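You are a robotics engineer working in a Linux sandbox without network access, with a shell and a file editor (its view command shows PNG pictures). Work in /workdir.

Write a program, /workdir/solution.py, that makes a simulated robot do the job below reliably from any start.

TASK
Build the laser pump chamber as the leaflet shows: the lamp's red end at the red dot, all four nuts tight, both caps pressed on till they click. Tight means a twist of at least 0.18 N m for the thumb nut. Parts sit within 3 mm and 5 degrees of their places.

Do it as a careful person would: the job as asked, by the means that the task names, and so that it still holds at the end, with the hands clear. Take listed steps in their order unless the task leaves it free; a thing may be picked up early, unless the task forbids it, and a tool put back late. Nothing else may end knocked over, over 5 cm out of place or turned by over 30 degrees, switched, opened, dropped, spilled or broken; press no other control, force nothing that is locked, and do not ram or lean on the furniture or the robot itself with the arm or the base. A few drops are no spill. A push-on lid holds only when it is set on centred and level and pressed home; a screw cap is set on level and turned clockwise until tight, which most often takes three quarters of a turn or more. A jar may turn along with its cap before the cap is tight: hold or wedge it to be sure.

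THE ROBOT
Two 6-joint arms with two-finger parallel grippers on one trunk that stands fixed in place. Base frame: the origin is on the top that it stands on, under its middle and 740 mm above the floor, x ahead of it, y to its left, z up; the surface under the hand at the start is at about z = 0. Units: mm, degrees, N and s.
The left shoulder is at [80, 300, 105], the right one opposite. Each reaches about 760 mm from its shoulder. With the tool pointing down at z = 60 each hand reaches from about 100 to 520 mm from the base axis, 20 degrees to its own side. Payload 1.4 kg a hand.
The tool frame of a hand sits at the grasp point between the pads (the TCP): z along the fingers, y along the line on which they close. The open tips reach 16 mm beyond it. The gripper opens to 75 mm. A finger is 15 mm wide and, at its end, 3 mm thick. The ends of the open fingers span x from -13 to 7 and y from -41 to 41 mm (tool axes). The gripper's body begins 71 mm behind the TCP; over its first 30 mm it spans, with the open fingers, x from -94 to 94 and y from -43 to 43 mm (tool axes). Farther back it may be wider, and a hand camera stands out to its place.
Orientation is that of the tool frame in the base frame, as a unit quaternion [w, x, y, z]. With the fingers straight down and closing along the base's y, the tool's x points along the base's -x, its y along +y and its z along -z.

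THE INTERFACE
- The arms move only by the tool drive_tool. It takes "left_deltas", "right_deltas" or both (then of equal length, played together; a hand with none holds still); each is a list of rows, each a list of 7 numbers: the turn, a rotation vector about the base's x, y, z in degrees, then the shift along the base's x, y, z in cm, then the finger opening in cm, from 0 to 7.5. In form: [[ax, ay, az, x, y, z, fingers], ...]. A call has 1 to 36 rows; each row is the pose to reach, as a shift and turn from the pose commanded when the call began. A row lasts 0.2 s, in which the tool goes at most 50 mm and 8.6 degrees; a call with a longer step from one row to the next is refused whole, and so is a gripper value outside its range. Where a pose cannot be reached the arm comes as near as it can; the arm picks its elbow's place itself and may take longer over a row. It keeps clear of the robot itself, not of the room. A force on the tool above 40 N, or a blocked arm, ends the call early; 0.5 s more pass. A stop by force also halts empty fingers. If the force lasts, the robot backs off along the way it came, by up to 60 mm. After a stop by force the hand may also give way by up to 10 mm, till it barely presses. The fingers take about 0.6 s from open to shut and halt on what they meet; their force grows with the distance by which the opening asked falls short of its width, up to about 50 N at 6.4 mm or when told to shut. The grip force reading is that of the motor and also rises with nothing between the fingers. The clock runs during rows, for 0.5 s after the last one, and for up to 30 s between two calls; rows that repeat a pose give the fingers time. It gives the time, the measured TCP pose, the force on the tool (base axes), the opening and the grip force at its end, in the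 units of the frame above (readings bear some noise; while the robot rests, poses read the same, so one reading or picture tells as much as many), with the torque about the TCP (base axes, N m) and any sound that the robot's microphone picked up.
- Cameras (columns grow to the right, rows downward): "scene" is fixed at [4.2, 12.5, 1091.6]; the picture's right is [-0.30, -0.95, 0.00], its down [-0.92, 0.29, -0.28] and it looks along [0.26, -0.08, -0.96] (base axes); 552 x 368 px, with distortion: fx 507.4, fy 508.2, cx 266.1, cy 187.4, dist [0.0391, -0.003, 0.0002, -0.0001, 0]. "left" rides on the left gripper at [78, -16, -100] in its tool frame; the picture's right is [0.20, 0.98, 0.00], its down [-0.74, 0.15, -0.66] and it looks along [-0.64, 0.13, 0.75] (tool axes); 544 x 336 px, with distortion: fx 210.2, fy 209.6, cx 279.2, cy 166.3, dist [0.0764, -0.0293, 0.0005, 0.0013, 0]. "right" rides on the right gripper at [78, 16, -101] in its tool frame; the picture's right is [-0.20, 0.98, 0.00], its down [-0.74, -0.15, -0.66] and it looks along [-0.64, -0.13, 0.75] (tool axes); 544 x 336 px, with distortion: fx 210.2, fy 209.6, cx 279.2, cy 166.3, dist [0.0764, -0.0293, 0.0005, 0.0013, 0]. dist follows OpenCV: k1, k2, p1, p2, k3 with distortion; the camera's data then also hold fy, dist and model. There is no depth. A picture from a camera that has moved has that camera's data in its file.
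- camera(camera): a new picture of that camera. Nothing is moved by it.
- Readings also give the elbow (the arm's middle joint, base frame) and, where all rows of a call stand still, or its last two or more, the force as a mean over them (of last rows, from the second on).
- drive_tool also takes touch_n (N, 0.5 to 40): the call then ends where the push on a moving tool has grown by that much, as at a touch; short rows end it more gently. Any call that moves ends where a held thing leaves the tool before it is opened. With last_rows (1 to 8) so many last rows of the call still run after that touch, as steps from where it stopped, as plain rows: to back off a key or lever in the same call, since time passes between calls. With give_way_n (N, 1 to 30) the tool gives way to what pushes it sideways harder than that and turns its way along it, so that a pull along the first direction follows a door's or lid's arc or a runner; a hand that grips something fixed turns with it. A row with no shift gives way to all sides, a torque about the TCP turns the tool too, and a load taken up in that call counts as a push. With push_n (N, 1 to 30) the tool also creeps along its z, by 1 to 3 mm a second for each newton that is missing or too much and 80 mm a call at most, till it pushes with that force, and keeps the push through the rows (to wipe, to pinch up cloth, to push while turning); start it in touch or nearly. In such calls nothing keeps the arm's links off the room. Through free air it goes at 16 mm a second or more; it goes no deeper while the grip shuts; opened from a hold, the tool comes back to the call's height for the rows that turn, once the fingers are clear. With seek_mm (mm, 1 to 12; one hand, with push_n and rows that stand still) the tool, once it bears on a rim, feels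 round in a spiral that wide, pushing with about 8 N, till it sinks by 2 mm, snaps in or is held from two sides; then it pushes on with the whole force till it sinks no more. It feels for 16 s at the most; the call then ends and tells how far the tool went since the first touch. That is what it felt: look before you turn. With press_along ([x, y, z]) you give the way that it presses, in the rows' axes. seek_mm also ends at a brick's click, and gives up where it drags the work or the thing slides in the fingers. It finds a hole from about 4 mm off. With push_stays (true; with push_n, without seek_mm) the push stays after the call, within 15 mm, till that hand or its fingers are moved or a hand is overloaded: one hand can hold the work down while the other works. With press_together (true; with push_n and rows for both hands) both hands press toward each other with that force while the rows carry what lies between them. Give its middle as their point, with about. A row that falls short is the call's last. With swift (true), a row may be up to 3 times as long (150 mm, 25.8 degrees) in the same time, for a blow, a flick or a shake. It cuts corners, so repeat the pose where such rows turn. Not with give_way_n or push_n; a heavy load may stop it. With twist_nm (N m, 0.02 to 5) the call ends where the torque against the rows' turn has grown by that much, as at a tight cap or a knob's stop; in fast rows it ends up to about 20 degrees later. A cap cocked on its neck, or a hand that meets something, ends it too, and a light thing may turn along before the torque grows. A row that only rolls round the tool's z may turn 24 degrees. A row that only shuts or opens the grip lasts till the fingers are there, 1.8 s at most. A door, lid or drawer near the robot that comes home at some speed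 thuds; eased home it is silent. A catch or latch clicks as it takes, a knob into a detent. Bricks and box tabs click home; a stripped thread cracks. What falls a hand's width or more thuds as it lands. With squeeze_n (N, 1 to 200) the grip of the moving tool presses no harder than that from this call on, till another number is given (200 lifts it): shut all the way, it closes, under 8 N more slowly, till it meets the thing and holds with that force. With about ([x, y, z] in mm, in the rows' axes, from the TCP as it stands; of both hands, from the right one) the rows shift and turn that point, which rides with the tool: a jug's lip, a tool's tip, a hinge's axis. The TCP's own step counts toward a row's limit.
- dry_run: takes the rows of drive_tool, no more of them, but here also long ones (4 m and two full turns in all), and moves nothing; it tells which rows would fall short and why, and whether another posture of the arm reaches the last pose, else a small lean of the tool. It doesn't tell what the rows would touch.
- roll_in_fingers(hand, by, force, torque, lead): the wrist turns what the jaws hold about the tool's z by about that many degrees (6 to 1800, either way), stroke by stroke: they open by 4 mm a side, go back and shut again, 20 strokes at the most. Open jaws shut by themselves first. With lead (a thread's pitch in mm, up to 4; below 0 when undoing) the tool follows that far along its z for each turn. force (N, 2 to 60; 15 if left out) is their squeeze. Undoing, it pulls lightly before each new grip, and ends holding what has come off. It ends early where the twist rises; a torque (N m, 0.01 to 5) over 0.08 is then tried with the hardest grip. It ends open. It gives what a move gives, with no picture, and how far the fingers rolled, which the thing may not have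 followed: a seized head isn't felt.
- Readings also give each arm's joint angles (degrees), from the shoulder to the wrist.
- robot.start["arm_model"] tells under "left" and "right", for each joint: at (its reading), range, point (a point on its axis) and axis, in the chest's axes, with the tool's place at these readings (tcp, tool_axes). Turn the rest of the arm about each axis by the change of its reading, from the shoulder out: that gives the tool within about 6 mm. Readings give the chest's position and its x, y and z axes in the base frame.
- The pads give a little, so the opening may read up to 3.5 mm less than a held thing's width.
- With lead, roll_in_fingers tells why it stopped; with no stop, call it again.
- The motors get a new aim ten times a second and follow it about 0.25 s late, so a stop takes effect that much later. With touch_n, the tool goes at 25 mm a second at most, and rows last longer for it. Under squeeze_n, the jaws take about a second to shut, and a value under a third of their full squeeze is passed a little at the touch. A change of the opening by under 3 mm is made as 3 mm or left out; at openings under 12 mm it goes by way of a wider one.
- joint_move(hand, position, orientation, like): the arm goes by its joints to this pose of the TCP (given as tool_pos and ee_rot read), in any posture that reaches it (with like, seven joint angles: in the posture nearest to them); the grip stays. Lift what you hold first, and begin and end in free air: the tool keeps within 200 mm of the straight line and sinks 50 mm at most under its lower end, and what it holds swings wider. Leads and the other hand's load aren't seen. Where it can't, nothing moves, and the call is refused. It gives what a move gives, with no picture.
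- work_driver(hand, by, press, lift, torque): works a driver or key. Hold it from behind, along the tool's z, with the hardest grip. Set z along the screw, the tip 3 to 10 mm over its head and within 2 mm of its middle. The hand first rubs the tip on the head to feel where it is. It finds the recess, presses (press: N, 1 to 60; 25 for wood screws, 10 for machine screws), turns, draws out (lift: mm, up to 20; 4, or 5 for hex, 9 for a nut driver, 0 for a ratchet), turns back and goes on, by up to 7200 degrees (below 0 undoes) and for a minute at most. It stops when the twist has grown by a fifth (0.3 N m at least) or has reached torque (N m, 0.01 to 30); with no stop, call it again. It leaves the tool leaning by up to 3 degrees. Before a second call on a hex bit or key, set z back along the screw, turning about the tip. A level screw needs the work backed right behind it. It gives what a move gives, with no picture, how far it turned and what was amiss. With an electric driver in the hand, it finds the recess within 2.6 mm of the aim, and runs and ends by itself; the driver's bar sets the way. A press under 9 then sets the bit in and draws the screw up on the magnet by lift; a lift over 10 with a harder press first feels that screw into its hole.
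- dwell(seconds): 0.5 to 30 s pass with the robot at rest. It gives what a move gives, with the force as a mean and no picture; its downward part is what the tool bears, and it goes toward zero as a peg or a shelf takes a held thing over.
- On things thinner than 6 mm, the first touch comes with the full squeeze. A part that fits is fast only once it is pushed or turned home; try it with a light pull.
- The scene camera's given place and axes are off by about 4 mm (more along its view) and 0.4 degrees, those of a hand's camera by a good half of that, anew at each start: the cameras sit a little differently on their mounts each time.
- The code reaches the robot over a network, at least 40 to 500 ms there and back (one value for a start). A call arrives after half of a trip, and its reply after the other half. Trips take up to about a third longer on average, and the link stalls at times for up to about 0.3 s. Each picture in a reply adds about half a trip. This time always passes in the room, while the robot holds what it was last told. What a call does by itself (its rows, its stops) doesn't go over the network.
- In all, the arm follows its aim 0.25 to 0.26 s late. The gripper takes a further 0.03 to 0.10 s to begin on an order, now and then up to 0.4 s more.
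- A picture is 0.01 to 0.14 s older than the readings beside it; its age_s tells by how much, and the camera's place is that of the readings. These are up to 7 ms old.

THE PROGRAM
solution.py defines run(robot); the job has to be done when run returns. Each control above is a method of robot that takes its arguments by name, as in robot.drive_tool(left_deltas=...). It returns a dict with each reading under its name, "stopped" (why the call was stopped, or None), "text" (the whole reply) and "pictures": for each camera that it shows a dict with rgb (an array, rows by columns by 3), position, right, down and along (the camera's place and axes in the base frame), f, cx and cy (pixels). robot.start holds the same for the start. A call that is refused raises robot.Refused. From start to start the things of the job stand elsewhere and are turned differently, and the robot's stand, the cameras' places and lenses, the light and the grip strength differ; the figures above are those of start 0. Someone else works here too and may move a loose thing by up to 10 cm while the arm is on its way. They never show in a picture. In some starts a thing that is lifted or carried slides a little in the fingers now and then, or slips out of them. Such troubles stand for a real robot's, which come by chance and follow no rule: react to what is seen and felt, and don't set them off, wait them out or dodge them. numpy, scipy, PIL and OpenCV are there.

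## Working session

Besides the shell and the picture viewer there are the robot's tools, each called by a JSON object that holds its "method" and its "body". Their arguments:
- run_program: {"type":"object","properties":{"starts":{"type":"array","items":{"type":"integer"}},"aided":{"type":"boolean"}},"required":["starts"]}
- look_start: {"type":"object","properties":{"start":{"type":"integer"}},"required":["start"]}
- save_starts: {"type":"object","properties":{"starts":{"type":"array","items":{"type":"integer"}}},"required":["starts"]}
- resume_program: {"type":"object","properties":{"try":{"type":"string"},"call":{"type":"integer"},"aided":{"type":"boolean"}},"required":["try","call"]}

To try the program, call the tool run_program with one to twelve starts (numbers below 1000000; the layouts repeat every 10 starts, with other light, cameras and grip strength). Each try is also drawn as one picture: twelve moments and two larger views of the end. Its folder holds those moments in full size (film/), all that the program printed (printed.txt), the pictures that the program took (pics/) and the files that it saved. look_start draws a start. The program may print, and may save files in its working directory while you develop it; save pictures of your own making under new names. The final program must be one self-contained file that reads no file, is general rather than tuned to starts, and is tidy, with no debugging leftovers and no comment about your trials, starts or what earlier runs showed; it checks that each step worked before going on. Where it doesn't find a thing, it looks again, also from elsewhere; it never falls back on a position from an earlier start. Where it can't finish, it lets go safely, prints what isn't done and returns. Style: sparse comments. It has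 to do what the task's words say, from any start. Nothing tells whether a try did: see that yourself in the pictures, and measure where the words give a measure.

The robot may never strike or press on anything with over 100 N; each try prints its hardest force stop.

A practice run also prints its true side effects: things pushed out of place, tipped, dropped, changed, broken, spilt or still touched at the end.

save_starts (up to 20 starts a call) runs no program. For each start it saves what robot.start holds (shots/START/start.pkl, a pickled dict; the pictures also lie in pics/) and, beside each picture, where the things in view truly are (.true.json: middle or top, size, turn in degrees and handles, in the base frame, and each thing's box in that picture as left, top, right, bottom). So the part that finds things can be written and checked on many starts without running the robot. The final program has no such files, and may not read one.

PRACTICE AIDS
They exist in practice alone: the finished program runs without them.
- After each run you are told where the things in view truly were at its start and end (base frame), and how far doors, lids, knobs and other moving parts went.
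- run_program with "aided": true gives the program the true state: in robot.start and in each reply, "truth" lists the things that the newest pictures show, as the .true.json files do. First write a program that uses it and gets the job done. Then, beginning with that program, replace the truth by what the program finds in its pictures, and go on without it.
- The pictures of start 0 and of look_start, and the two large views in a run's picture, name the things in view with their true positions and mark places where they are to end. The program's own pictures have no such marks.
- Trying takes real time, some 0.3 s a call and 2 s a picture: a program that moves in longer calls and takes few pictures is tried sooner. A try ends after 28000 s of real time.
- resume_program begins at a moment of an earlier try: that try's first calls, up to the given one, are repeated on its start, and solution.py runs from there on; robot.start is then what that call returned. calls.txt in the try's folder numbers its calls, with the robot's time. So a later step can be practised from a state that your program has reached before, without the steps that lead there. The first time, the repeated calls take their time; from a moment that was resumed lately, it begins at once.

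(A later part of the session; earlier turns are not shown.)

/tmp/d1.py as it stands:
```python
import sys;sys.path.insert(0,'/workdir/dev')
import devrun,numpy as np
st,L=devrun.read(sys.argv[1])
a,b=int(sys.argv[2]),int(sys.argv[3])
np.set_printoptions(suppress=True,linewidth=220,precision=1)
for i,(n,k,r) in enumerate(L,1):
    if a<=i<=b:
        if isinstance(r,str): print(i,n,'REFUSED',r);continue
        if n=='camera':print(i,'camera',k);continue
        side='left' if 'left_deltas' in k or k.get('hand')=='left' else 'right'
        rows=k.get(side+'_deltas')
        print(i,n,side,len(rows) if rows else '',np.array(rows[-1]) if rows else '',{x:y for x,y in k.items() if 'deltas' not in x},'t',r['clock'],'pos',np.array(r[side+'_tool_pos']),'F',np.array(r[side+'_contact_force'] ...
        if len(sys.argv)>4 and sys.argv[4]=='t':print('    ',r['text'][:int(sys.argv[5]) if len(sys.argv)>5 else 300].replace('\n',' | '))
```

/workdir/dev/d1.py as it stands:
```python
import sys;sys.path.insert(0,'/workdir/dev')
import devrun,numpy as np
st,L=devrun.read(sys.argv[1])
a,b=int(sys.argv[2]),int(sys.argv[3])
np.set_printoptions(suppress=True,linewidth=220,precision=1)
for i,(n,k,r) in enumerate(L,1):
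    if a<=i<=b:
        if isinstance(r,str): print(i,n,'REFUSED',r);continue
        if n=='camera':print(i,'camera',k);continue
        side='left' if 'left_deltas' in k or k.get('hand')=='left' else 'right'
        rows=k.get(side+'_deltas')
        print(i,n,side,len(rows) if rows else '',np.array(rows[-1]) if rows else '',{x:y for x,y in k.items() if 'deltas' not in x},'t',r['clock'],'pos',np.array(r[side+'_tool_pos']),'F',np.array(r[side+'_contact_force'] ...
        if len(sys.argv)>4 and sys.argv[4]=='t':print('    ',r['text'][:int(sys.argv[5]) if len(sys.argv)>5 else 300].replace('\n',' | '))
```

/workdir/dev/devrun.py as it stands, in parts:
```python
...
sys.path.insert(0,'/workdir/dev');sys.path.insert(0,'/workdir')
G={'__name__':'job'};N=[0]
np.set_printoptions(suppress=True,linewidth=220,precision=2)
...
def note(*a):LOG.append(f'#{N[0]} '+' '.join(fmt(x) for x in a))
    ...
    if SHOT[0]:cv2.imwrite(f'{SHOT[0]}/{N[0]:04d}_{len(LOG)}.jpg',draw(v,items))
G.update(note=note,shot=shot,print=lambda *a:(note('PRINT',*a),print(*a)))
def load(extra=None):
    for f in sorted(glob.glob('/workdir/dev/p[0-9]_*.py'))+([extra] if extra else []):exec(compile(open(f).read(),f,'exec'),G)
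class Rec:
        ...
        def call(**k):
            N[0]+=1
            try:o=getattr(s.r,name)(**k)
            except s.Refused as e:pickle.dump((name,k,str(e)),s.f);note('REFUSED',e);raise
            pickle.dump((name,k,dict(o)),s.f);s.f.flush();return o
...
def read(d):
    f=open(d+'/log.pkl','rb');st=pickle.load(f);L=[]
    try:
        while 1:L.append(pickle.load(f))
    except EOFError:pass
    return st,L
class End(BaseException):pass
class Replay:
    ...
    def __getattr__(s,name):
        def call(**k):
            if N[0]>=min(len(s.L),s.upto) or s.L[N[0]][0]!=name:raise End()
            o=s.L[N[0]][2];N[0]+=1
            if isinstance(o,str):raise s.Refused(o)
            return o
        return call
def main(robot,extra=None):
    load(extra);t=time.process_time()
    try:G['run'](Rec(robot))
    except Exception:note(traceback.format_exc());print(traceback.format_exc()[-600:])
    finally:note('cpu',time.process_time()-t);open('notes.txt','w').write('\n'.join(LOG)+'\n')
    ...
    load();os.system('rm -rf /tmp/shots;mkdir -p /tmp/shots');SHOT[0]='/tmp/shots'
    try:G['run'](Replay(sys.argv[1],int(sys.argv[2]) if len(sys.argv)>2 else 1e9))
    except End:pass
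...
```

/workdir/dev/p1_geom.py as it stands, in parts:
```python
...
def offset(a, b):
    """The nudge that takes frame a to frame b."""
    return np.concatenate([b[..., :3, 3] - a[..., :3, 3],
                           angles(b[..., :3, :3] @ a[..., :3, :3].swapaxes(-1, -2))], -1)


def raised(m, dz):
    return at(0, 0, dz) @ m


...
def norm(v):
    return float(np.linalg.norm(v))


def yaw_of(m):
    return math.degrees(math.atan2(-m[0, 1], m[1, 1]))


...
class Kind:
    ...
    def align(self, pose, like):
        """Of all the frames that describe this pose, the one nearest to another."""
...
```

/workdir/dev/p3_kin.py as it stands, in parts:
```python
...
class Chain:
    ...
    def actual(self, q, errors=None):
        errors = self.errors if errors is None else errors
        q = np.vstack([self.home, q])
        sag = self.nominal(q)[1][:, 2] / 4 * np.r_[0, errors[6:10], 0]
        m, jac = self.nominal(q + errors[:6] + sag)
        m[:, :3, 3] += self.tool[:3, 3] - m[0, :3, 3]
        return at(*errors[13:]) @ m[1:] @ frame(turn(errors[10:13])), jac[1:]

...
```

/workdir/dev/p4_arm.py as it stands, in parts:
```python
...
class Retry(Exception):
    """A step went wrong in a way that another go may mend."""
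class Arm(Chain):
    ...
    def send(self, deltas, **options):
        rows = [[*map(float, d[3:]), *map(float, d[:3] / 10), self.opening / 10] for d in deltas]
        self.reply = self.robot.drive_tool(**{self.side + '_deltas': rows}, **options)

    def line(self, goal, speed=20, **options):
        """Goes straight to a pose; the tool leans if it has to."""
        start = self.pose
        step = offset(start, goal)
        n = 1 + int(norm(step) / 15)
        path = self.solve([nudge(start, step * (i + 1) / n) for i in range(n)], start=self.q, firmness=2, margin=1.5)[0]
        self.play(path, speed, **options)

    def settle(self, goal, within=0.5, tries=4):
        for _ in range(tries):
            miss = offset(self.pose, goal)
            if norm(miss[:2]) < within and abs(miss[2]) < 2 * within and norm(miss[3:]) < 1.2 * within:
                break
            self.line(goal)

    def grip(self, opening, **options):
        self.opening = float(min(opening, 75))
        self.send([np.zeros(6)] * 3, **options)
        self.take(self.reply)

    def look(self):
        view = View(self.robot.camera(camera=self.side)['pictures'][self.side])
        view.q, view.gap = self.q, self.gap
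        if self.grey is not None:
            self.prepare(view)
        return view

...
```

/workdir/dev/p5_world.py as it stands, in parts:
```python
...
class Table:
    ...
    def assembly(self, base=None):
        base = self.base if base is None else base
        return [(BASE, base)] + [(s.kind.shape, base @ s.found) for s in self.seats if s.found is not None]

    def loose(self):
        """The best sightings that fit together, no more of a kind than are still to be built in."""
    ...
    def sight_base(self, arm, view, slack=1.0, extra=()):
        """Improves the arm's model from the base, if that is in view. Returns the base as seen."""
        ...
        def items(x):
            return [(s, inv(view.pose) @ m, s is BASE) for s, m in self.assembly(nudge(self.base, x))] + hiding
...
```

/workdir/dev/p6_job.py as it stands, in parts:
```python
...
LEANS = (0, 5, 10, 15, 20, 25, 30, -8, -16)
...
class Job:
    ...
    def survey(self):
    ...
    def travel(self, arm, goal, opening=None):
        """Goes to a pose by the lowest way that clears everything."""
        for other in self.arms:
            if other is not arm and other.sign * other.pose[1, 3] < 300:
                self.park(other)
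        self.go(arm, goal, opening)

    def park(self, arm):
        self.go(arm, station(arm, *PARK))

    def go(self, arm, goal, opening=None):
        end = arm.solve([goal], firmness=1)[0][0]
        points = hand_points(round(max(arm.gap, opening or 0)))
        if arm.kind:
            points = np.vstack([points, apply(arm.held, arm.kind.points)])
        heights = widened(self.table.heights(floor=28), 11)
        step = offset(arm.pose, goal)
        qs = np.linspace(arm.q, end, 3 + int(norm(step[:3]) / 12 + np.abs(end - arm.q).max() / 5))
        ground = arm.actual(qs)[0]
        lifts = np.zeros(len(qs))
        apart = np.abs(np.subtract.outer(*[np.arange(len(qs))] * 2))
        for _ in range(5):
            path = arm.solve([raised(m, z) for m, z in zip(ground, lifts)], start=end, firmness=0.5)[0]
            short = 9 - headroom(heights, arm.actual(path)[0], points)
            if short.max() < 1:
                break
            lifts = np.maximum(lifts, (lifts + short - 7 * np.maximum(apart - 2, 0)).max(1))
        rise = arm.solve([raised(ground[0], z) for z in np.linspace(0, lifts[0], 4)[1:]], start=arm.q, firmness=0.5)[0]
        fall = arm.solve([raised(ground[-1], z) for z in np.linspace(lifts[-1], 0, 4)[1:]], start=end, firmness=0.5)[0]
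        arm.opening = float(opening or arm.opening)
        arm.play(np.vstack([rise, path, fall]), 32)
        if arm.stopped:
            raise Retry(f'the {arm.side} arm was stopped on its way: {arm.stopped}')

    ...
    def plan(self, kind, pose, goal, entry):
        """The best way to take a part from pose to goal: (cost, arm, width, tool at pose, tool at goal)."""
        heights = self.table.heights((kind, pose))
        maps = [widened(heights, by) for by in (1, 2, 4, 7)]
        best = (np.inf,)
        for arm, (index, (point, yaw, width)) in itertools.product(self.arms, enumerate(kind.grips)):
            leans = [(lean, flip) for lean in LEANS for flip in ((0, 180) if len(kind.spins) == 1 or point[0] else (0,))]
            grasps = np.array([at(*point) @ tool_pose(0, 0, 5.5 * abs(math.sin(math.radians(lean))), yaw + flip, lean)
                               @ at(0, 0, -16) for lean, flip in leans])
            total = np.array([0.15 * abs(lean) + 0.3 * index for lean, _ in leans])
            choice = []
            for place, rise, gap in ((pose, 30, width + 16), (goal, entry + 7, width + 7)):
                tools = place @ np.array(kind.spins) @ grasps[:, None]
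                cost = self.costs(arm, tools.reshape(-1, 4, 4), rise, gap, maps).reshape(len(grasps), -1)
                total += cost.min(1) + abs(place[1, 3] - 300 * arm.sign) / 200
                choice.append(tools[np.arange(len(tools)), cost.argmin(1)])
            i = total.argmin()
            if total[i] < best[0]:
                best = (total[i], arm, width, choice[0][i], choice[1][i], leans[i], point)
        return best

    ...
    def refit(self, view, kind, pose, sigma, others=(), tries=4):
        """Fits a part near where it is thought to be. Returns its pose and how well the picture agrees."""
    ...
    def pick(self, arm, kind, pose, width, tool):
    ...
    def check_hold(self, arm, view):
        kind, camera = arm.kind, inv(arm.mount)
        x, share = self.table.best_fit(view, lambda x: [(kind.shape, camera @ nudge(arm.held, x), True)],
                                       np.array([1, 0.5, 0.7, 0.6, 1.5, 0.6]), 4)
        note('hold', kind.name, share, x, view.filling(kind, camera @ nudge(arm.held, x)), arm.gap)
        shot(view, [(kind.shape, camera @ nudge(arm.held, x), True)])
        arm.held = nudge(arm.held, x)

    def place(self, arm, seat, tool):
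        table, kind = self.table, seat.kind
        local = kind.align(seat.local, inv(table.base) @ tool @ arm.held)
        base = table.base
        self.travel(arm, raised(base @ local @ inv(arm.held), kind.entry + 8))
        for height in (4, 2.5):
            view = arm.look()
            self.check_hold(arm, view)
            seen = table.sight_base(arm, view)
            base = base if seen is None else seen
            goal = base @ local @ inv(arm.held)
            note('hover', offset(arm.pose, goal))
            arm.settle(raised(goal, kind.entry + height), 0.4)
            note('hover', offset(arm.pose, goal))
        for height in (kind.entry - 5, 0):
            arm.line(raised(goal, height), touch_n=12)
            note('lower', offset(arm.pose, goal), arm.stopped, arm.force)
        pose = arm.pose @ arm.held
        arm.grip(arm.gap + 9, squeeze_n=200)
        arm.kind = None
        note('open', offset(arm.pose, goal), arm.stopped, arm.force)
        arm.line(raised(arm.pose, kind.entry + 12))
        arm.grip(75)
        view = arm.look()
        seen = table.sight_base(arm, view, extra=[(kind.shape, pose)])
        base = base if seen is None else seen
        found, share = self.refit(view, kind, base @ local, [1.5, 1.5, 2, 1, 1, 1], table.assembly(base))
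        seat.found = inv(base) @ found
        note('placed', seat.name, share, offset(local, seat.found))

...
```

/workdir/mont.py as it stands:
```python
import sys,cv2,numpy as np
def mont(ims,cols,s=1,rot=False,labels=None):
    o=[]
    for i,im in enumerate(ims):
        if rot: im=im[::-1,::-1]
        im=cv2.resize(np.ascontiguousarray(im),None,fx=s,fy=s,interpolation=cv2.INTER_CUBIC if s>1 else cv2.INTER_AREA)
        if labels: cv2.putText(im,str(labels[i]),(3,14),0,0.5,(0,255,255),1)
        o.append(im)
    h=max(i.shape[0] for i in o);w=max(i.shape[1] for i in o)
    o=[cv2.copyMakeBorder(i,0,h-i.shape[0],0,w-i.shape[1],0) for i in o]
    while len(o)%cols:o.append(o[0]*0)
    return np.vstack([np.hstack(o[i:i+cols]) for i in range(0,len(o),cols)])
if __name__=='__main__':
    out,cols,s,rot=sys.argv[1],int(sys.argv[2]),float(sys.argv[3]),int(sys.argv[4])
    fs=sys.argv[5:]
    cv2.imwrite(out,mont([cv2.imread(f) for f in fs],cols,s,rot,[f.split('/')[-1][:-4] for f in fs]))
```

```bash
cd /workdir; python3 - <<'E'
s=open('dev/devrun.py').read()
s=s.replace("G={'__name__':'job'};N=[0]","import types\nMOD=sys.modules['job']=types.ModuleType('job');G=MOD.__dict__;N=[0];N0=[0];SAVE=[None]")
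s=s.replace("G.update(note=note,","""class P(pickle.Pickler):
    def persistent_id(s,o):
        if isinstance(o,G['Kind']):return o.name
        if isinstance(o,(Rec,Replay)):return 'robot'
def checkpoint(job):
    note('CHECKPOINT')
    if SAVE[0]:P(open(f'{SAVE[0]}/state_{N[0]}.pkl','wb')).dump(job)
def restore(path,robot):
    kinds={k.name:k for k in list(G.values())+list(G['CAPS'].values()) if isinstance(k,G['Kind'])};kinds['robot']=robot
    u=type('U',(pickle.Unpickler,),{'persistent_load':lambda s,n:kinds[n]})(open(path,'rb'))
    N[0]=N0[0]=int(path.split('_')[-1][:-4]);job=u.load()
    if 'patch' in G:G['patch'](job)
    return job
def go(robot,state):
    if state:restore(state,robot).work()
    else:G['run'](robot)
G.update(checkpoint=checkpoint,note=note,""")
s=s.replace("if N[0]>=min(len(s.L),s.upto) or s.L[N[0]][0]!=name:raise End()\n            o=s.L[N[0]][2]","i=N[0]-N0[0]\n            if i>=len(s.L) or N[0]>=s.upto or s.L[i][0]!=name:raise End()\n            o=s.L[i][2]")
s=s.replace("def main(robot,extra=None):\n    load(extra);t=time.process_time()\n    try:G['run'](Rec(robot))","def main(robot,extra=None,state=None):\n    load(extra);t=time.process_time();SAVE[0]='.'\n    if state:state=glob.glob('/workdir/runs/%s*/state_%d.pkl'%state)[0];open('from.txt','w').write(state)\n    try:go(Rec(robot),state)")
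s=s.replace("try:G['run'](Replay(sys.argv[1],int(sys.argv[2]) if len(sys.argv)>2 else 1e9))","""d=sys.argv[1];state=open(d+'/from.txt').read() if os.path.exists(d+'/from.txt') else None
    R=Replay(d,int(sys.argv[2]) if len(sys.argv)>2 else 1e9)
    if len(sys.argv)>3:
        n0=int(state.split('_')[-1][:-4]) if state else 0
        c=[n for n in sorted(int(f.split('_')[-1][:-4]) for f in glob.glob(d+'/state_*.pkl')) if n<int(sys.argv[3])]
        if c:state=f'{d}/state_{c[-1]}.pkl';R.L=R.L[c[-1]-n0:]
    try:go(R,state)""")
open('dev/devrun.py','w').write(s)
E
cat > rp.sh <<'E'
#!/bin/bash
# rp.sh run from to [cols scale] : replay and show shots between calls
export OMP_NUM_THREADS=1; python3 dev/devrun.py $(ls -d runs/$1* | head -1) $3 $2 >/dev/null 2>/tmp/err.txt
F=$(ls /tmp/shots/* | awk -F'[/_]' -v a=$2 -v b=$3 '$4+0>=a && $4+0<=b'); echo $F | wc -w; tail -3 /tmp/err.txt
python3 mont.py v/a.png ${4:-3} ${5:-0.5} 0 $F
E
cat > sol.sh <<'E'
#!/bin/bash
# sol.sh [run call [extra]] : write the dev stub
cd /workdir
echo "import sys;sys.path.insert(0,'/workdir/dev')
import devrun" > solution.py
if [ -z "$1" ]; then echo "def run(robot):devrun.main(robot)" >> solution.py
else echo "def run(robot):devrun.main(robot,${3:-None},('$1',$2))" >> solution.py; fi
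E
chmod +x sol.sh; ./sol.sh
python3 - <<'E'
s=open('/workdir/dev/d1.py').read()
s=s.replace("for i,(n,k,r) in enumerate(L,1):","import os\nn0=int(open(sys.argv[1]+'/from.txt').read().split('_')[-1][:-4]) if os.path.exists(sys.argv[1]+'/from.txt') else 0\nfor i,(n,k,r) in enumerate(L,n0+1):")
s=s.replace("r['stopped'] or '')","(r['stopped'] or '')[:110],{x:y for x,y in r.items() if not x.startswith(('left','right','chest')) and x not in ('stopped','text','clock','truth','pictures')} or '')")
open('/workdir/dev/d1.py','w').write(s)

s=open('/workdir/dev/p6_job.py').read()
a=s.index("    def place(self")
s=s[:a]+'''    def lower(self, arm, goal, play):
        """Lets the held part down to its seat, feeling round where it catches. Tells whether it got there."""
        arm.line(raised(goal, -4), touch_n=6)
        note('lower', offset(arm.pose, goal), arm.force, arm.stopped)
        for width in (3, 4.5):
            if arm.pose[2, 3] - goal[2, 3] < play:
                break
            arm.press(6, seek_mm=width)
            note('seek', offset(arm.pose, goal), arm.force, arm.stopped)
        return arm.pose[2, 3] - goal[2, 3] < play

    def place(self, arm, seat, tool):
        table, kind = self.table, seat.kind
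        local = kind.align(seat.local, inv(table.base) @ tool @ arm.held)
        base = table.base
        self.travel(arm, raised(base @ local @ inv(arm.held), kind.entry + 10))
        view = arm.look()
        self.check_hold(arm, view)
        seen = table.sight_base(arm, view)
        base = base if seen is None else seen
        goal = base @ local @ inv(arm.held)
        note('hover', offset(arm.pose, goal))
        arm.settle(raised(goal, kind.entry + 3.5), 0.7, 3)
        note('hover', offset(arm.pose, goal))
        if kind is NUT:
            arm.line(raised(goal, -4), touch_n=6)
            note('lower', offset(arm.pose, goal), arm.force, arm.stopped)
            arm.look()
            checkpoint(self)
            arm.press(6, seek_mm=3)
            note('seek', offset(arm.pose, goal), arm.force, arm.stopped)
            arm.take(self.robot.roll_in_fingers(hand=arm.side, by=1800, force=20, torque=0.3, lead=1))
            note('roll', offset(arm.pose, goal), arm.force, arm.stopped, arm.text[-500:])
            arm.opening = arm.gap
        elif kind.axis == 2:
            arm.line(raised(goal, -4), touch_n=6)
            note('lower', offset(arm.pose, goal), arm.force, arm.stopped)
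            arm.look()
            checkpoint(self)
            arm.press(25, seek_mm=3)
            note('seek', offset(arm.pose, goal), arm.force, arm.stopped, arm.text[-500:])
        else:
            self.lower(arm, goal, 2)
        pose = arm.pose @ arm.held
        arm.grip(arm.gap + 9, squeeze_n=200)
        arm.kind = None
        note('open', offset(arm.pose, goal), arm.stopped, arm.force)
        arm.line(raised(arm.pose, kind.entry + 12))
        arm.grip(75)
        view = arm.look()
        seen = table.sight_base(arm, view, extra=[(kind.shape, pose)])
        base = base if seen is None else seen
        found, share = self.refit(view, kind, base @ local, [1.5, 1.5, 2, 1, 1, 1], table.assembly(base))
        seat.found = inv(base) @ found
        note('placed', seat.name, share, offset(local, seat.found))

    def install(self, seat):
        table = self.table
        for _ in range(3):
            try:
                plans = [(self.plan(kind, pose, table.base @ seat.local, kind.entry), pose)
                         for kind, pose in table.loose() if kind is seat.kind]
                plan, pose = min(plans, key=lambda p: p[0][0])
                note('plan', seat.name, plan[0], *([plan[1].side, plan[5:], yaw_of(plan[3]), yaw_of(plan[4])] if len(plan) > 1 else []))
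                _, arm, width, take, put = plan[:5]
                self.pick(arm, seat.kind, pose, width, take)
                self.place(arm, seat, put)
                return
            except Retry as trouble:
                print(f'{seat.name}: {trouble}')

    def work(self):
        if self.table.base is None:
            self.survey()
        for seat in self.table.seats:
            if seat.found is None:
                checkpoint(self)
                self.install(seat)
        for arm in self.arms:
            self.park(arm)


def run(robot):
    Job(robot).work()
'''
s=s.replace("""        leans = [(lean, flip) for lean in LEANS for""","""        leans = [(lean, flip) for lean in LEANS[:1 if kind.axis == 2 else None] for""")
s=s.replace("""        if arm.stopped:
            raise Retry(f'the {arm.side} arm was stopped on its way: {arm.stopped}')""","""        miss = offset(arm.pose, arm.actual([end])[0][0])
        note('arrived', miss, arm.force)
        if arm.stopped or norm(miss) > 12:
            raise Retry(f'the {arm.side} arm was held up on its way')""")
open('/workdir/dev/p6_job.py','w').write(s)
s=open('/workdir/dev/p4_arm.py').read()
s=s.replace("""    def grip(self,""","""    def press(self, force, rows=3, **options):
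        \"\"\"Pushes straight down.\"\"\"
        down = self.read[:3, :3] @ self.pose[:3, :3].T @ -UP
        self.send([np.zeros(6)] * rows, push_n=force, press_along=down.tolist(), **options)
        self.take(self.reply)

    def grip(self,""")
open('/workdir/dev/p4_arm.py','w').write(s)
E
grep -n "LEANS" dev/p6_job.py
```

```text
8:LEANS = (0, 5, 10, 15, 20, 25, 30, -8, -16)
114:            leans = [(lean, flip) for lean in LEANS[:1 if kind.axis == 2 else None] for flip in ((0, 180) if len(kind.spins) == 1 or point[0] else (0,))]
```

{"method": "run_program", "body": {"starts": [18,0], "aided": true}}

```text
start 18: the program ran to its end; ended at 529 s after 221 calls; force stops 0; side effects: none; picture: runs/010_start18/film.png
truly, at the start (base frame, mm): tube saddle middle [206.0, -105.0, 12.0], turned -109.0 degrees; tube clamp middle [349.0, -267.0, 9.0], turned -113.0 degrees; tube saddle middle [235.0, -182.0, 12.0], turned -101.0 degrees; tube clamp middle [335.0, -345.0, 9.0], turned -122.0 degrees; flat reflector middle [449.0, 198.0, 7.0], turned 28.0 degrees; arched reflector middle [461.0, 327.0, 15.0], turned 5.0 degrees; laser rod middle [339.0, 270.0, 20.0], turned -104.0 degrees; arc lamp middle [292.0, 281.0, 20.0], turned -104.0 degrees; chamber cover middle [471.0, -267.0, 13.0], turned -90.0 degrees; thumb nut middle [496.0, 6.0, 8.0], turned -105.0 degrees; thumb nut middle [437.0, -11.0, 8.0], turned -92.0 degrees; thumb nut middle [468.0, -58.0, 8.0], turned -82.0 degrees; thumb nut middle [353.0, -170.0, 8.0], turned -58.0 degrees; blue port cap middle [434.0, 41.0, 11.0], turned -105.0 degrees; orange port cap middle [442.0, 112.0, 11.0], turned -99.0 degrees; tube rest middle [316.0, 275.0, 10.0], turned -104.0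 degrees
truly, at the end (base frame, mm): tube saddle middle [333.0, 54.0, 32.0], turned -90.0 degrees; tube clamp middle [333.0, 55.0, 55.0], turned -90.0 degrees; tube saddle middle [333.0, -55.0, 32.0], turned -90.0 degrees; tube clamp middle [333.0, -55.0, 53.0], turned -90.0 degrees; flat reflector middle [333.0, -1.0, 27.0], turned -90.0 degrees; arched reflector middle [334.0, 0.0, 53.0], turned -90.0 degrees; laser rod middle [346.0, -1.0, 44.0], turned 90.0 degrees; arc lamp middle [320.0, 0.0, 44.0], turned -90.0 degrees; chamber cover middle [334.0, 0.0, 84.0], turned -90.0 degrees; thumb nut middle [496.0, 6.0, 8.0], turned -105.0 degrees; thumb nut middle [437.0, -11.0, 8.0], turned -92.0 degrees; thumb nut middle [468.0, -58.0, 8.0], turned -82.0 degrees; thumb nut middle [353.0, -170.0, 8.0], turned -58.0 degrees; blue port cap middle [434.0, 41.0, 11.0], turned -105.0 degrees; orange port cap middle [442.0, 112.0, 11.0], turned -99.0 degrees; tube rest middle [316.0, 275.0, 10.0], turned -103.0 degrees
 recent call last):
  File "/workdir/dev/devrun.py", line 78, in main
    try:go(Rec(robot),state)
        ~~^^^^^^^^^^^^^^^^^^
  File "/workdir/dev/devrun.py", line 43, in go
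    else:G['run'](robot)
         ~~~~~~~~^^^^^^^
  File "/workdir/dev/p6_job.py", line 265, in run
    Job(robot).work()
    ~~~~~~~~~~~~~~~^^
  File "/workdir/dev/p6_job.py", line 259, in work
    self.install(seat)
    ~~~~~~~~~~~~^^^^^^
  File "/workdir/dev/p6_job.py", line 246, in install
    _, arm, width, take, put = plan[:5]
    ^^^^^^^^^^^^^^^^^^^^^^^^
ValueError: not enough values to unpack (expected 5, got 1)

start 0: the program ran to its end; ended at 625 s after 247 calls; force stops 0; side effects: none; picture: runs/010_start0/film.png
truly, at the start (base frame, mm): tube saddle middle [202.0, -166.0, 12.0], turned -84.0 degrees; tube clamp middle [298.0, -282.0, 9.0], turned -78.0 degrees; tube saddle middle [279.0, -215.0, 12.0], turned -84.0 degrees; tube clamp middle [265.0, -351.0, 9.0], turned -87.0 degrees; flat reflector middle [442.0, 209.0, 7.0], turned -14.0 degrees; arched reflector middle [441.0, 345.0, 15.0], turned -6.0 degrees; laser rod middle [331.0, 272.0, 20.0], turned -111.0 degrees; arc lamp middle [286.0, 289.0, 20.0], turned -111.0 degrees; chamber cover middle [449.0, -284.0, 13.0], turned -91.0 degrees; thumb nut middle [451.0, 44.0, 8.0], turned -65.0 degrees; thumb nut middle [485.0, -23.0, 8.0], turned -90.0 degrees; thumb nut middle [365.0, -160.0, 8.0], turned -78.0 degrees; thumb nut middle [422.0, -155.0, 8.0], turned -119.0 degrees; blue port cap middle [448.0, 90.0, 11.0], turned -98.0 degrees; orange port cap middle [443.0, 134.0, 11.0], turned -112.0 degrees; tube rest middle [309.0, 281.0, 10.0], turned -111.0 degrees
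truly, at the end (base frame, mm): tube saddle middle [332.0, 55.0, 32.0], turned 90.0 degrees; tube saddle middle [332.0, -55.0, 32.0], turned -90.0 degrees; tube clamp middle [265.0, -351.0, 9.0], turned -87.0 degrees; laser rod middle [345.0, -3.0, 46.0], turned 90.0 degrees; arc lamp middle [320.0, -6.0, 46.0], turned -90.0 degrees; chamber cover middle [334.0, -1.0, 75.0], turned -90.0 degrees; thumb nut middle [297.0, 54.0, 83.0], turned 100.0 degrees; thumb nut middle [485.0, -23.0, 8.0], turned -90.0 degrees; thumb nut middle [365.0, -160.0, 8.0], turned -78.0 degrees; thumb nut middle [369.0, -42.0, 79.0], turned 167.0 degrees; orange port cap middle [443.0, 134.0, 11.0], turned -112.0 degrees; tube rest middle [308.0, 281.0, 10.0], turned -111.0 degrees; pump chamber leaflet middle [625.0, 9.0, 133.0], turned -89.0 degrees
left clamp: the right arm was held up on its way
left clamp: the right arm was held up on its way
left clamp: the right arm was held up on its way
 recent call last):
  File "/workdir/dev/devrun.py", line 78, in main
    try:go(Rec(robot),state)
        ~~^^^^^^^^^^^^^^^^^^
  File "/workdir/dev/devrun.py", line 43, in go
    else:G['run'](robot)
         ~~~~~~~~^^^^^^^
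  File "/workdir/dev/p6_job.py", line 265, in run
    Job(robot).work()
    ~~~~~~~~~~~~~~~^^
  File "/workdir/dev/p6_job.py", line 259, in work
    self.install(seat)
    ~~~~~~~~~~~~^^^^^^
  File "/workdir/dev/p6_job.py", line 246, in install
    _, arm, width, take, put = plan[:5]
    ^^^^^^^^^^^^^^^^^^^^^^^^
ValueError: not enough values to unpack (expected 5, got 1)
```

```bash
cd /workdir; cat runs/010_start18/notes.txt | grep -v -e ' base ' -e CHECKP -e ' hold ' -e 'settled' -e ' open ' -e arrived| cut -c1-170 | sed -n 2,110p
```

```text
#38 plan right saddle 2.84 right ((0 0) (0 0 7)) -12.24 -0.99
#40 refit saddle 0.94 1.00 0.79 [1.5 1.3 1.3 -0.0 -0.2 -0.1]
#42 down [0.7 0.0 0.1 -0.2 -0.1 0.1] None [-0.2 0.7 0.3]
#43 refit saddle 0.89 1.00 0.41 [0.5 -1.0 0.5 -0.1 -0.1 -0.0]
#45 gripped 17.60 42.00 None [-0.2 0.3 -0.1]
#49 hover [0.6 -0.3 -70.0 -0.4 0.8 0.0]
#52 hover [0.1 0.7 -61.9 0.1 -0.3 -0.1]
#53 lower [-0.2 0.6 -46.3 -0.3 0.3 -0.2] [-1.6 -0.8 -1.0] stopped in row 3 (right hand): the force on the tool changed by as much as was asked; the commanded pose now lie
#54 seek [0.1 -1.1 -0.3 -0.6 0.7 0.2] [0.1 0.1 0.3] stopped in row 3 (right hand): it sank and bears again, or is held from two sides; the commanded pose is now the measu
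#58 refit saddle 0.90 1.00 0.65 [-0.4 0.6 -0.7 0.2 -0.2 -0.1]
#58 placed right saddle 0.90 [-0.4 0.6 -0.7 0.3 -0.2 -0.1]
#58 plan left saddle 4.29 left ((0 0) (0 0 7)) -20.38 -0.99
#61 refit saddle 0.95 1.00 0.29 [-0.7 0.8 1.2 -0.1 0.0 -0.2]
#63 down [1.6 0.5 -0.1 -0.1 -0.1 0.3] None [0.8 -1.2 0.9]
#64 refit saddle 0.89 1.00 0.25 [0.4 -0.6 1.5 -0.2 0.0 -0.1]
#67 gripped 17.60 43.30 None [-1.0 0.6 -0.9]
#71 hover [0.2 2.9 -71.7 -0.1 0.2 0.1]
#72 hover [0.4 0.5 -63.7 -0.2 -0.0 0.1]
#73 lower [0.8 0.3 -45.8 0.6 0.3 0.1] [-0.7 0.2 -0.6] stopped in row 3 (left hand): the force on the tool changed by as much as was asked; the commanded pose now lies on 
#74 seek [0.3 1.6 -0.2 1.0 0.5 -0.1] [-0.2 -0.3 0.0] stopped in row 3 (left hand): it sank and bears again, or is held from two sides; the commanded pose is now the measu
#78 refit saddle 0.96 1.00 0.62 [-0.7 -0.4 0.0 -0.0 0.0 0.2]
#78 placed left saddle 0.96 [-0.7 -0.4 0.0 -0.0 0.0 0.2]
#78 plan flat reflector 4.26 left ((0 0) (0 -16 3.50)) 26.63 -90.99
#80 refit flat reflector 0.67 1.00 1.00 [0.8 -0.7 -1.0 0.1 0.1 -0.1]
#82 down [0.8 0.9 -0.4 -0.1 -0.2 -0.0] None [1.0 0.6 0.9]
#83 refit flat reflector 0.64 1.00 1.00 [0.7 -0.9 0.4 0.0 -0.2 -0.3]
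#86 gripped 53.60 45.60 None [-0.8 1.4 -0.3]
#90 hover [-1.0 0.2 -37.2 0.2 -1.0 -0.4]
#93 hover [-0.2 -0.0 -27.9 0.1 -0.0 0.0]
#94 lower [0.1 -0.8 -21.6 0.1 -0.1 0.0] [-0.3 0.1 -1.1] stopped in row 1 (left hand): the force on the tool changed by as much as was asked; the commanded pose now lies o
#95 seek [1.4 -0.5 -7.8 7.1 0.5 -0.2] [0.3 0.2 -0.4] stopped in row 3 (left hand): it sank and bears again, or is held from two sides; the commanded pose is now the measu
#96 seek [0.0 -2.5 -6.8 10.8 1.9 0.5] [-1.0 -1.5 6.5] None
#100 refit flat reflector 0.57 1.00 0.86 [-0.2 -0.4 0.5 -0.6 -0.2 0.0]
#100 placed flat reflector 0.57 [-0.2 -0.4 0.5 -0.5 -0.2 0.0]
#100 plan laser rod 3.14 left ((0 0) (0 0 -5)) 75.45 -90.99
#103 refit laser rod 0.75 0.70 0.83 [0.2 -2.0 -0.5 -0.1 0.0 -0.1]
#105 down [0.5 -0.4 0.5 -0.1 -0.4 -0.1] None [-2.2 -0.7 0.2]
#106 refit laser rod 0.75 0.81 0.74 [-0.9 -0.3 0.2 0.0 -0.0 0.0]
#107 gripped 9.40 29.80 None [0.2 0.0 1.5]
#112 hover [-0.4 0.5 -17.9 -0.5 -0.3 -0.2]
#115 hover [-0.1 0.3 -12.5 0.3 0.0 0.1]
#116 lower [-0.2 -0.5 0.1 0.1 0.3 -0.3] [0.8 -0.9 -0.5] None
#120 refit laser rod 0.77 0.80 0.80 [-0.1 -0.4 0.0 0.4 -0.0 0.1]
#120 placed laser rod 0.77 [-0.1 -0.4 0.0 0.4 -0.0 0.1]
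#120 plan lamp 3.35 left ((0 180) (0 0 -5)) -106.55 -90.99
#122 refit lamp 0.70 0.95 0.79 [-0.6 3.4 1.8 -0.1 0.0 2.0]
#124 down [0.6 -0.7 0.5 0.1 0.1 0.1] None [-0.6 0.2 0.7]
#125 refit lamp 0.67 1.00 0.71 [0.2 -1.8 -0.5 0.0 -0.0 -0.1]
#128 gripped 9.40 26.00 None [-1.0 0.2 0.0]
#132 hover [-1.0 1.5 -22.9 -0.9 0.6 0.7]
#134 hover [-0.5 -0.5 -11.0 -0.0 0.2 -0.1]
#135 lower [-1.0 -0.1 -0.8 0.4 0.1 -0.3] [0.4 -1.0 -0.2] None
#139 refit lamp 0.63 1.00 0.78 [-0.3 0.6 0.1 0.4 -0.0 0.0]
#139 placed lamp 0.63 [-0.3 0.5 0.1 0.4 -0.0 0.0]
#139 plan arched reflector 2.78 left ((0 0) (0 -8 14)) 4.15 -90.99
#141 refit arched reflector 0.78 1.00 0.99 [-1.2 3.3 0.0 0.1 0.2 0.2]
#143 down [-0.1 -1.0 -2.1 0.0 0.1 -0.3] None [-0.1 0.3 1.7]
#144 refit arched reflector 0.78 1.00 0.99 [0.4 -0.1 0.4 0.1 -0.0 -0.0]
#146 gripped 53.60 45.70 None [1.1 0.0 1.7]
#150 hover [1.4 0.9 -30.7 -0.4 0.1 -0.2]
#153 hover [-0.1 -0.3 -26.4 -0.0 0.1 -0.0]
#154 lower [0.1 -0.3 -20.7 -0.0 -0.1 -0.0] [-1.2 2.2 -2.2] stopped in row 1 (left hand): the force on the tool changed by as much as was asked; the commanded pose now lie
#155 seek [-0.2 -0.4 -12.8 -0.1 0.0 0.1] [1.3 -2.9 6.6] None
#156 seek [0.3 -1.4 -10.7 -2.8 0.3 -0.9] [-1.1 2.2 5.6] None
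#160 refit arched reflector 0.50 1.00 0.97 [0.3 1.5 1.0 2.4 -0.5 0.7]
#160 placed arched reflector 0.50 [0.3 1.5 1.0 2.4 -0.4 0.7]
#160 plan right clamp 5.93 right ((5 0) (39 0 4)) -32.53 -0.99
#163 refit clamp 0.49 0.80 0.99 [-1.8 -0.2 0.5 -0.0 -0.0 -0.9]
#165 down [0.3 1.5 -1.5 0.1 -0.1 0.3] None [2.4 -0.1 0.3]
#166 refit clamp 0.42 0.85 1.00 [0.1 0.3 -0.1 -0.0 0.0 0.8]
#169 gripped 17.30 43.20 None [-0.4 0.3 0.1]
#173 hover [-1.1 0.8 -47.5 -0.1 0.2 0.2]
#174 hover [0.0 -0.0 -39.6 0.1 -0.0 -0.1]
#175 lower [0.4 -0.0 -22.3 0.2 -0.1 -0.1] [-1.4 0.2 -1.4] stopped in row 2 (right hand): the force on the tool changed by as much as was asked; the commanded pose now lie
#176 seek [0.7 -1.5 1.8 -0.5 0.1 0.4] [2.3 -1.4 8.3] None
#180 refit clamp 0.77 0.84 0.85 [0.3 0.3 -0.9 0.0 -0.4 0.3]
#180 placed right clamp 0.77 [0.3 0.3 -0.9 0.0 -0.4 0.3]
#180 plan left clamp 8.71 right ((30 180) (39 0 4)) -23.38 -0.99
#182 refit clamp 0.72 1.00 0.99 [1.3 -1.8 -0.2 -0.0 -0.1 -0.6]
#184 down [0.1 1.4 -1.7 0.2 0.1 0.3] None [-0.2 0.0 1.2]
#185 refit clamp 0.72 0.91 0.98 [-0.0 1.8 0.0 -0.0 0.1 0.2]
#187 gripped 17.30 44.10 None [-0.5 -0.7 0.0]
#191 hover [-2.6 1.2 -45.6 0.0 -0.1 -0.3]
#194 hover [0.3 -0.4 -36.5 0.1 0.0 -0.1]
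#195 lower [1.1 0.6 -34.2 0.3 -0.0 -0.2] [-1.5 -1.4 -1.1] stopped in row 2 (right hand): the force on the tool changed by as much as was asked; the commanded pose now lie
#196 seek [-2.1 0.4 -1.0 -0.5 1.7 0.1] [0.0 0.0 0.4] stopped in row 3 (right hand): it sank and bears again, or is held from two sides; the commanded pose is now the meas
#200 refit clamp 0.69 1.00 0.80 [-0.9 0.9 2.5 -0.0 -1.8 0.0]
#200 placed left clamp 0.69 [-0.9 0.9 2.5 0.0 -1.8 0.0]
#200 plan cover 3.20 right ((5 0) (0 0 11)) -0.63 -0.99
#202 refit cover 0.82 0.95 0.77 [1.0 0.2 -2.2 -0.2 0.0 -0.1]
#204 down [-1.5 0.4 -0.8 -0.2 -0.1 0.2] None [0.8 0.3 0.6]
#205 refit cover 0.77 0.80 0.71 [-0.2 0.3 0.9 -0.1 -0.1 0.0]
#208 gripped 43.60 45.70 None [2.0 -0.3 -0.1]
#212 hover [-2.6 1.7 -27.1 0.7 0.5 0.1]
#214 hover [-0.3 0.0 -20.7 -0.0 -0.1 -0.1]
#215 lower [0.3 -0.2 -10.5 -0.3 0.2 -0.1] [1.4 -0.4 0.7] stopped in row 2 (right hand): the force on the tool changed by as much as was asked; the commanded pose now lies
#216 seek [1.8 -0.9 -9.1 -1.5 0.6 0.1] [3.5 -1.4 6.4] None
#217 seek [-0.1 -1.1 -10.3 -0.4 0.2 0.9] [0.2 -2.0 8.4] None
#221 refit cover 0.31 0.89 0.66 [0.8 -1.2 -0.1 -2.5 2.7 -1.8]
#221 placed cover 0.31 [0.8 -1.2 -0.1 -2.5 2.6 -1.8]
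#221 plan far right thumb nut inf
#221 Traceback (most recent call last):
  File "/workdir/dev/devrun.py", line 78, in main
    try:go(Rec(robot),state)
        ~~^^^^^^^^^^^^^^^^^^
  File "/workdir/dev/devrun.py", line 43, in go
    else:G['run'](robot)
         ~~~~~~~~^^^^^^^
  File "/workdir/dev/p6_job.py", line 265, in run
```

```bash
cd /workdir; cat runs/010_start0/notes.txt | grep -e plan -e lower -e seek -e placed -e roll -e PRINT | cut -c1-150 | sed 's/stopped in row.*hand): /S:/' ; grep -e arrived runs/010_start0/notes.txt | sed -n 20,32p; ./rp.sh 010_start18 149 160 2 0.6
```

```text
#38 plan right saddle 2.37 right ((0 0) (0 0 7)) 5.11 -1.18
#51 lower [0.2 -0.5 -46.0 -0.5 0.5 0.0] [1.1 0.0 -0.3] S:the force on the tool changed by as much as was asked; the comma
#52 seek [0.7 -0.8 0.2 -0.6 0.2 -0.1] [-0.2 0.0 -0.8] S:it sank and bears again, or is held from two sides; the commanded
#56 placed right saddle 0.91 [-0.4 -0.3 -0.6 0.2 -0.2 -0.1]
#56 plan left saddle 5.30 left ((0 0) (0 0 7)) -175.03 -1.18
#73 lower [0.7 -0.3 -47.2 0.1 -0.2 -0.1] [1.7 -0.6 -0.1] S:the force on the tool changed by as much as was asked; the comm
#74 seek [0.5 0.7 -1.0 0.0 -0.1 -0.3] [0.4 -0.2 0.6] S:it sank and bears again, or is held from two sides; the commanded p
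#78 placed left saddle 0.85 [-1.0 -0.1 0.4 0.2 0.4 0.5]
#78 plan flat reflector 3.65 left ((0 0) (0 -16 3.50)) -15.16 -91.18
#92 lower [1.5 -1.0 -22.4 0.0 0.2 0.2] [-1.4 1.3 -1.2] S:the force on the tool changed by as much as was asked; the comman
#93 seek [1.1 -0.7 -21.2 -0.3 0.0 0.3] [-2.4 5.0 4.3] None
#94 seek [2.0 -3.4 -21.2 0.9 0.1 -0.9] [-1.9 1.0 5.3] None
#98 placed flat reflector 0.27 [-1.3 1.2 0.4 0.5 -0.4 0.2]
#98 plan laser rod 2.99 left ((0 0) (0 0 -5)) 67.47 -91.18
#116 lower [0.1 0.1 -0.9 -0.0 0.2 0.0] [-1.6 0.5 -1.2] S:the force on the tool changed by as much as was asked; the comman
#120 placed laser rod 0.55 [-0.4 0.2 0.2 0.6 -0.0 0.6]
#120 plan lamp 3.23 left ((0 180) (0 0 -5)) -112.67 -91.18
#136 lower [2.6 -0.2 -9.2 0.1 -0.5 0.1] [-1.3 2.2 -0.4] S:the force on the tool changed by as much as was asked; the comma
#137 seek [-0.7 4.3 0.5 0.8 -0.3 -0.1] [0.1 -0.8 0.4] S:it sank and bears again, or is held from two sides; the commanded 
#141 placed lamp 0.36 [-0.3 0.4 1.5 -0.0 0.0 -0.4]
#141 plan arched reflector 2.32 left ((0 0) (0 0 14)) -7.89 -91.18
#157 lower [-0.5 0.1 -0.3 0.1 0.2 0.0] [-0.1 0.2 0.1] S:the force on the tool changed by as much as was asked; the command
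#161 placed arched reflector 0.63 [-0.6 -0.6 0.5 -0.1 -0.4 -0.3]
#161 plan right clamp 3.65 right ((5 0) (39 0 4)) 10.56 -1.18
#178 lower [-1.5 0.2 -36.8 0.0 -0.2 0.1] [3.8 2.4 0.6] S:the force on the tool changed by as much as was asked; the comma
#179 seek [-1.7 -1.3 -33.1 -1.6 0.8 -0.5] [-2.1 -3.6 6.5] None
#180 seek [0.6 -0.7 -23.3 -0.7 0.4 0.0] [0.7 -0.7 0.4] S:it sank and bears again, or is held from two sides; the commande
#184 placed right clamp 0 [-1.4 0.3 1.8 -0.3 0.3 0.3]
#184 plan left clamp 7.90 right ((25 180) (39 0 4)) 1.95 -1.18
#185 PRINT left clamp: the right arm was held up on its way
#185 plan left clamp 7.90 right ((25 180) (39 0 4)) 1.95 -1.18
#186 PRINT left clamp: the right arm was held up on its way
#186 plan left clamp 7.90 right ((25 180) (39 0 4)) 1.95 -1.18
#187 PRINT left clamp: the right arm was held up on its way
#187 plan cover 3.02 right ((5 0) (0 0 11)) -2.44 -1.18
#200 lower [0.2 -0.9 -16.1 -0.0 0.1 -0.0] [1.4 1.0 -1.9] S:the force on the tool changed by as much as was asked; the com
#201 seek [0.2 0.6 1.2 -0.5 -0.0 -0.5] [-0.1 -0.9 -0.7] S:it sank and bears again, or is held from two sides; the command
#205 placed cover 0.82 [0.3 -0.4 -0.2 -0.0 -0.2 0.4]
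#205 plan far right thumb nut 2.84 right ((0 0) (0 0 3)) 15.00 103.82
#219 lower [-0.6 0.5 -8.5 -0.1 0.3 -0.0] [-2.1 -1.2 -1.1] S:the force on the tool changed by as much as was asked; the co
#221 seek [-0.8 -1.6 -7.4 0.6 3.0 -0.1] [-1.1 -2.1 7.7] None
#222 roll [-1.2 -7.2 -7.8 -0.9 2.4 176.4] [1.6 1.1 1.0] the arm has no room for the strokes 
fingers rolled: 163.0
#226 placed far right thumb nut 0.26 [-1.8 -0.5 -0.2 0.2 -0.1 0.0]
#226 plan near left thumb nut 3.21 left ((0 0) (0 0 3)) 15.00 -46.18
#240 lower [-0.0 0.6 -4.4 0.5 0.3 0.5] [-0.6 0.1 -1.8] S:the force on the tool changed by as much as was asked; the comman
#242 seek [-0.9 0.2 -3.0 1.2 1.0 1.4] [-1.2 1.6 5.4] None
#243 roll [-6.9 -1.0 1.6 0.2 -2.7 123.1] [0.4 -0.4 0.5] None 111.9]
fingers rolled: 139.0
#247 placed near left thumb nut 0.56 [-0.5 0.2 3.6 -0.1 0.6 -0.0]
#247 plan far left thumb nut inf
    _, arm, width, take, put = plan[:5]
#188 arrived [-1.9 -1.1 -0.0 -0.1 0.6 -0.2] [0.1 -0.9 -0.1]
#196 arrived [-2.0 0.2 -4.8 0.5 0.7 -0.0] [0.2 0.0 -2.3]
#206 arrived [0.4 -0.7 0.5 0.4 0.3 0.1] [0.6 1.0 1.1]
#215 arrived [-1.8 -0.4 -4.7 -0.1 -0.3 0.4] [-1.0 -1.4 -0.7]
#227 arrived [-0.3 -1.4 0.1 -0.0 -0.1 0.1] [0.6 0.1 -0.2]
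#228 arrived [-0.6 0.5 -0.9 0.4 0.4 0.0] [-1.1 1.2 -0.4]
#237 arrived [-1.2 -0.3 2.0 -0.2 -0.2 -0.7] [1.8 -1.3 -0.7]
2
```

View /workdir/v/a.png

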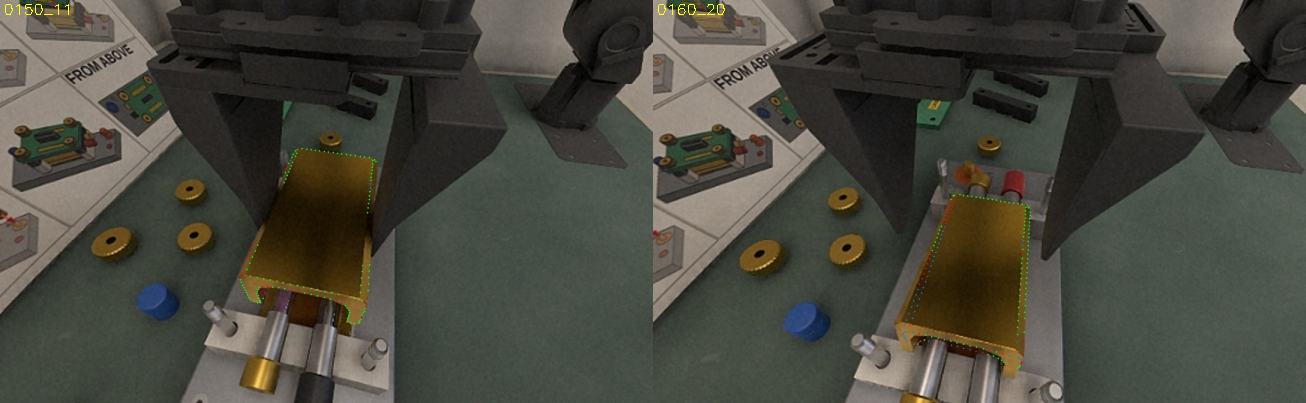

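```bash
cd /workdir; cat > dev/z.py <<'E'
import sys,os;sys.path.insert(0,'/workdir/dev')
import devrun,numpy as np,cv2,glob
# z.py run scale x0 y0 x1 y1 call...   (flipped picture coordinates)
d=glob.glob('runs/'+sys.argv[1]+'*')[0];st,L=devrun.read(d)
n0=int(open(d+'/from.txt').read().split('_')[-1][:-4]) if os.path.exists(d+'/from.txt') else 0
sc=float(sys.argv[2]);x0,y0,x1,y1=map(int,sys.argv[3:7]);ims=[]
for i in map(int,sys.argv[7:]):
    p=list(L[i-1-n0][2]['pictures'].values())[0]
    ims.append(cv2.resize(p['rgb'][::-1,::-1,::-1][y0:y1,x0:x1],None,fx=sc,fy=sc,interpolation=cv2.INTER_CUBIC))
    if os.environ.get('T'):print(i,[(t['name'],t['centre'],t['yaw'],t['tilt'],t['foot_top_z']) for t in L[i-1-n0][2].get('truth',[]) if os.environ['T'] in t['name']])
k=max(1,int(1400/ims[0].shape[1]));ims+=[ims[0]*0]*(-len(ims)%k if len(ims)>k else 0)
cv2.imwrite('v/a.png',np.vstack([np.hstack(ims[i:i+k]) for i in range(0,len(ims),k)]))
E
T=refl python3 dev/z.py 010_start18 4 180 200 350 336 100 150 160 180; T=saddle python3 dev/z.py 010_start18 4 180 200 350 336 100 150 160 139
```

```text
100 [('flat reflector', [333.0, -1.0, 27.0], -90.0, 0, [20.0, 34.0]), ('arched reflector', [461.0, 327.0, 15.0], 5.0, 0, [0.0, 31.0])]
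150 [('flat reflector', [333.0, -1.0, 27.0], -90.0, 0, [20.0, 34.0]), ('arched reflector', [332.0, -1.0, 76.0], -90.0, 0, [61.0, 92.0])]
160 [('flat reflector', [333.0, -1.0, 27.0], -90.0, 0, [20.0, 34.0]), ('arched reflector', [334.0, 3.0, 53.0], -90.0, 9, [31.0, 75.0])]
180 [('flat reflector', [333.0, -1.0, 27.0], -90.0, 0, [20.0, 34.0]), ('arched reflector', [334.0, 3.0, 53.0], -90.0, 9, [31.0, 75.0])]
100 [('tube saddle', [333.0, 54.0, 32.0], -90.0, 0, [20.0, 44.0]), ('tube saddle', [333.0, -55.0, 32.0], -90.0, 0, [20.0, 44.0])]
150 [('tube saddle', [333.0, 54.0, 32.0], -90.0, 0, [20.0, 44.0]), ('tube saddle', [333.0, -55.0, 32.0], -90.0, 0, [20.0, 44.0])]
160 [('tube saddle', [333.0, 54.0, 32.0], -90.0, 0, [20.0, 44.0]), ('tube saddle', [333.0, -55.0, 32.0], -90.0, 0, [20.0, 44.0])]
139 [('tube saddle', [333.0, 54.0, 32.0], -90.0, 0, [20.0, 44.0]), ('tube saddle', [333.0, -55.0, 32.0], -90.0, 0, [20.0, 44.0])]
```

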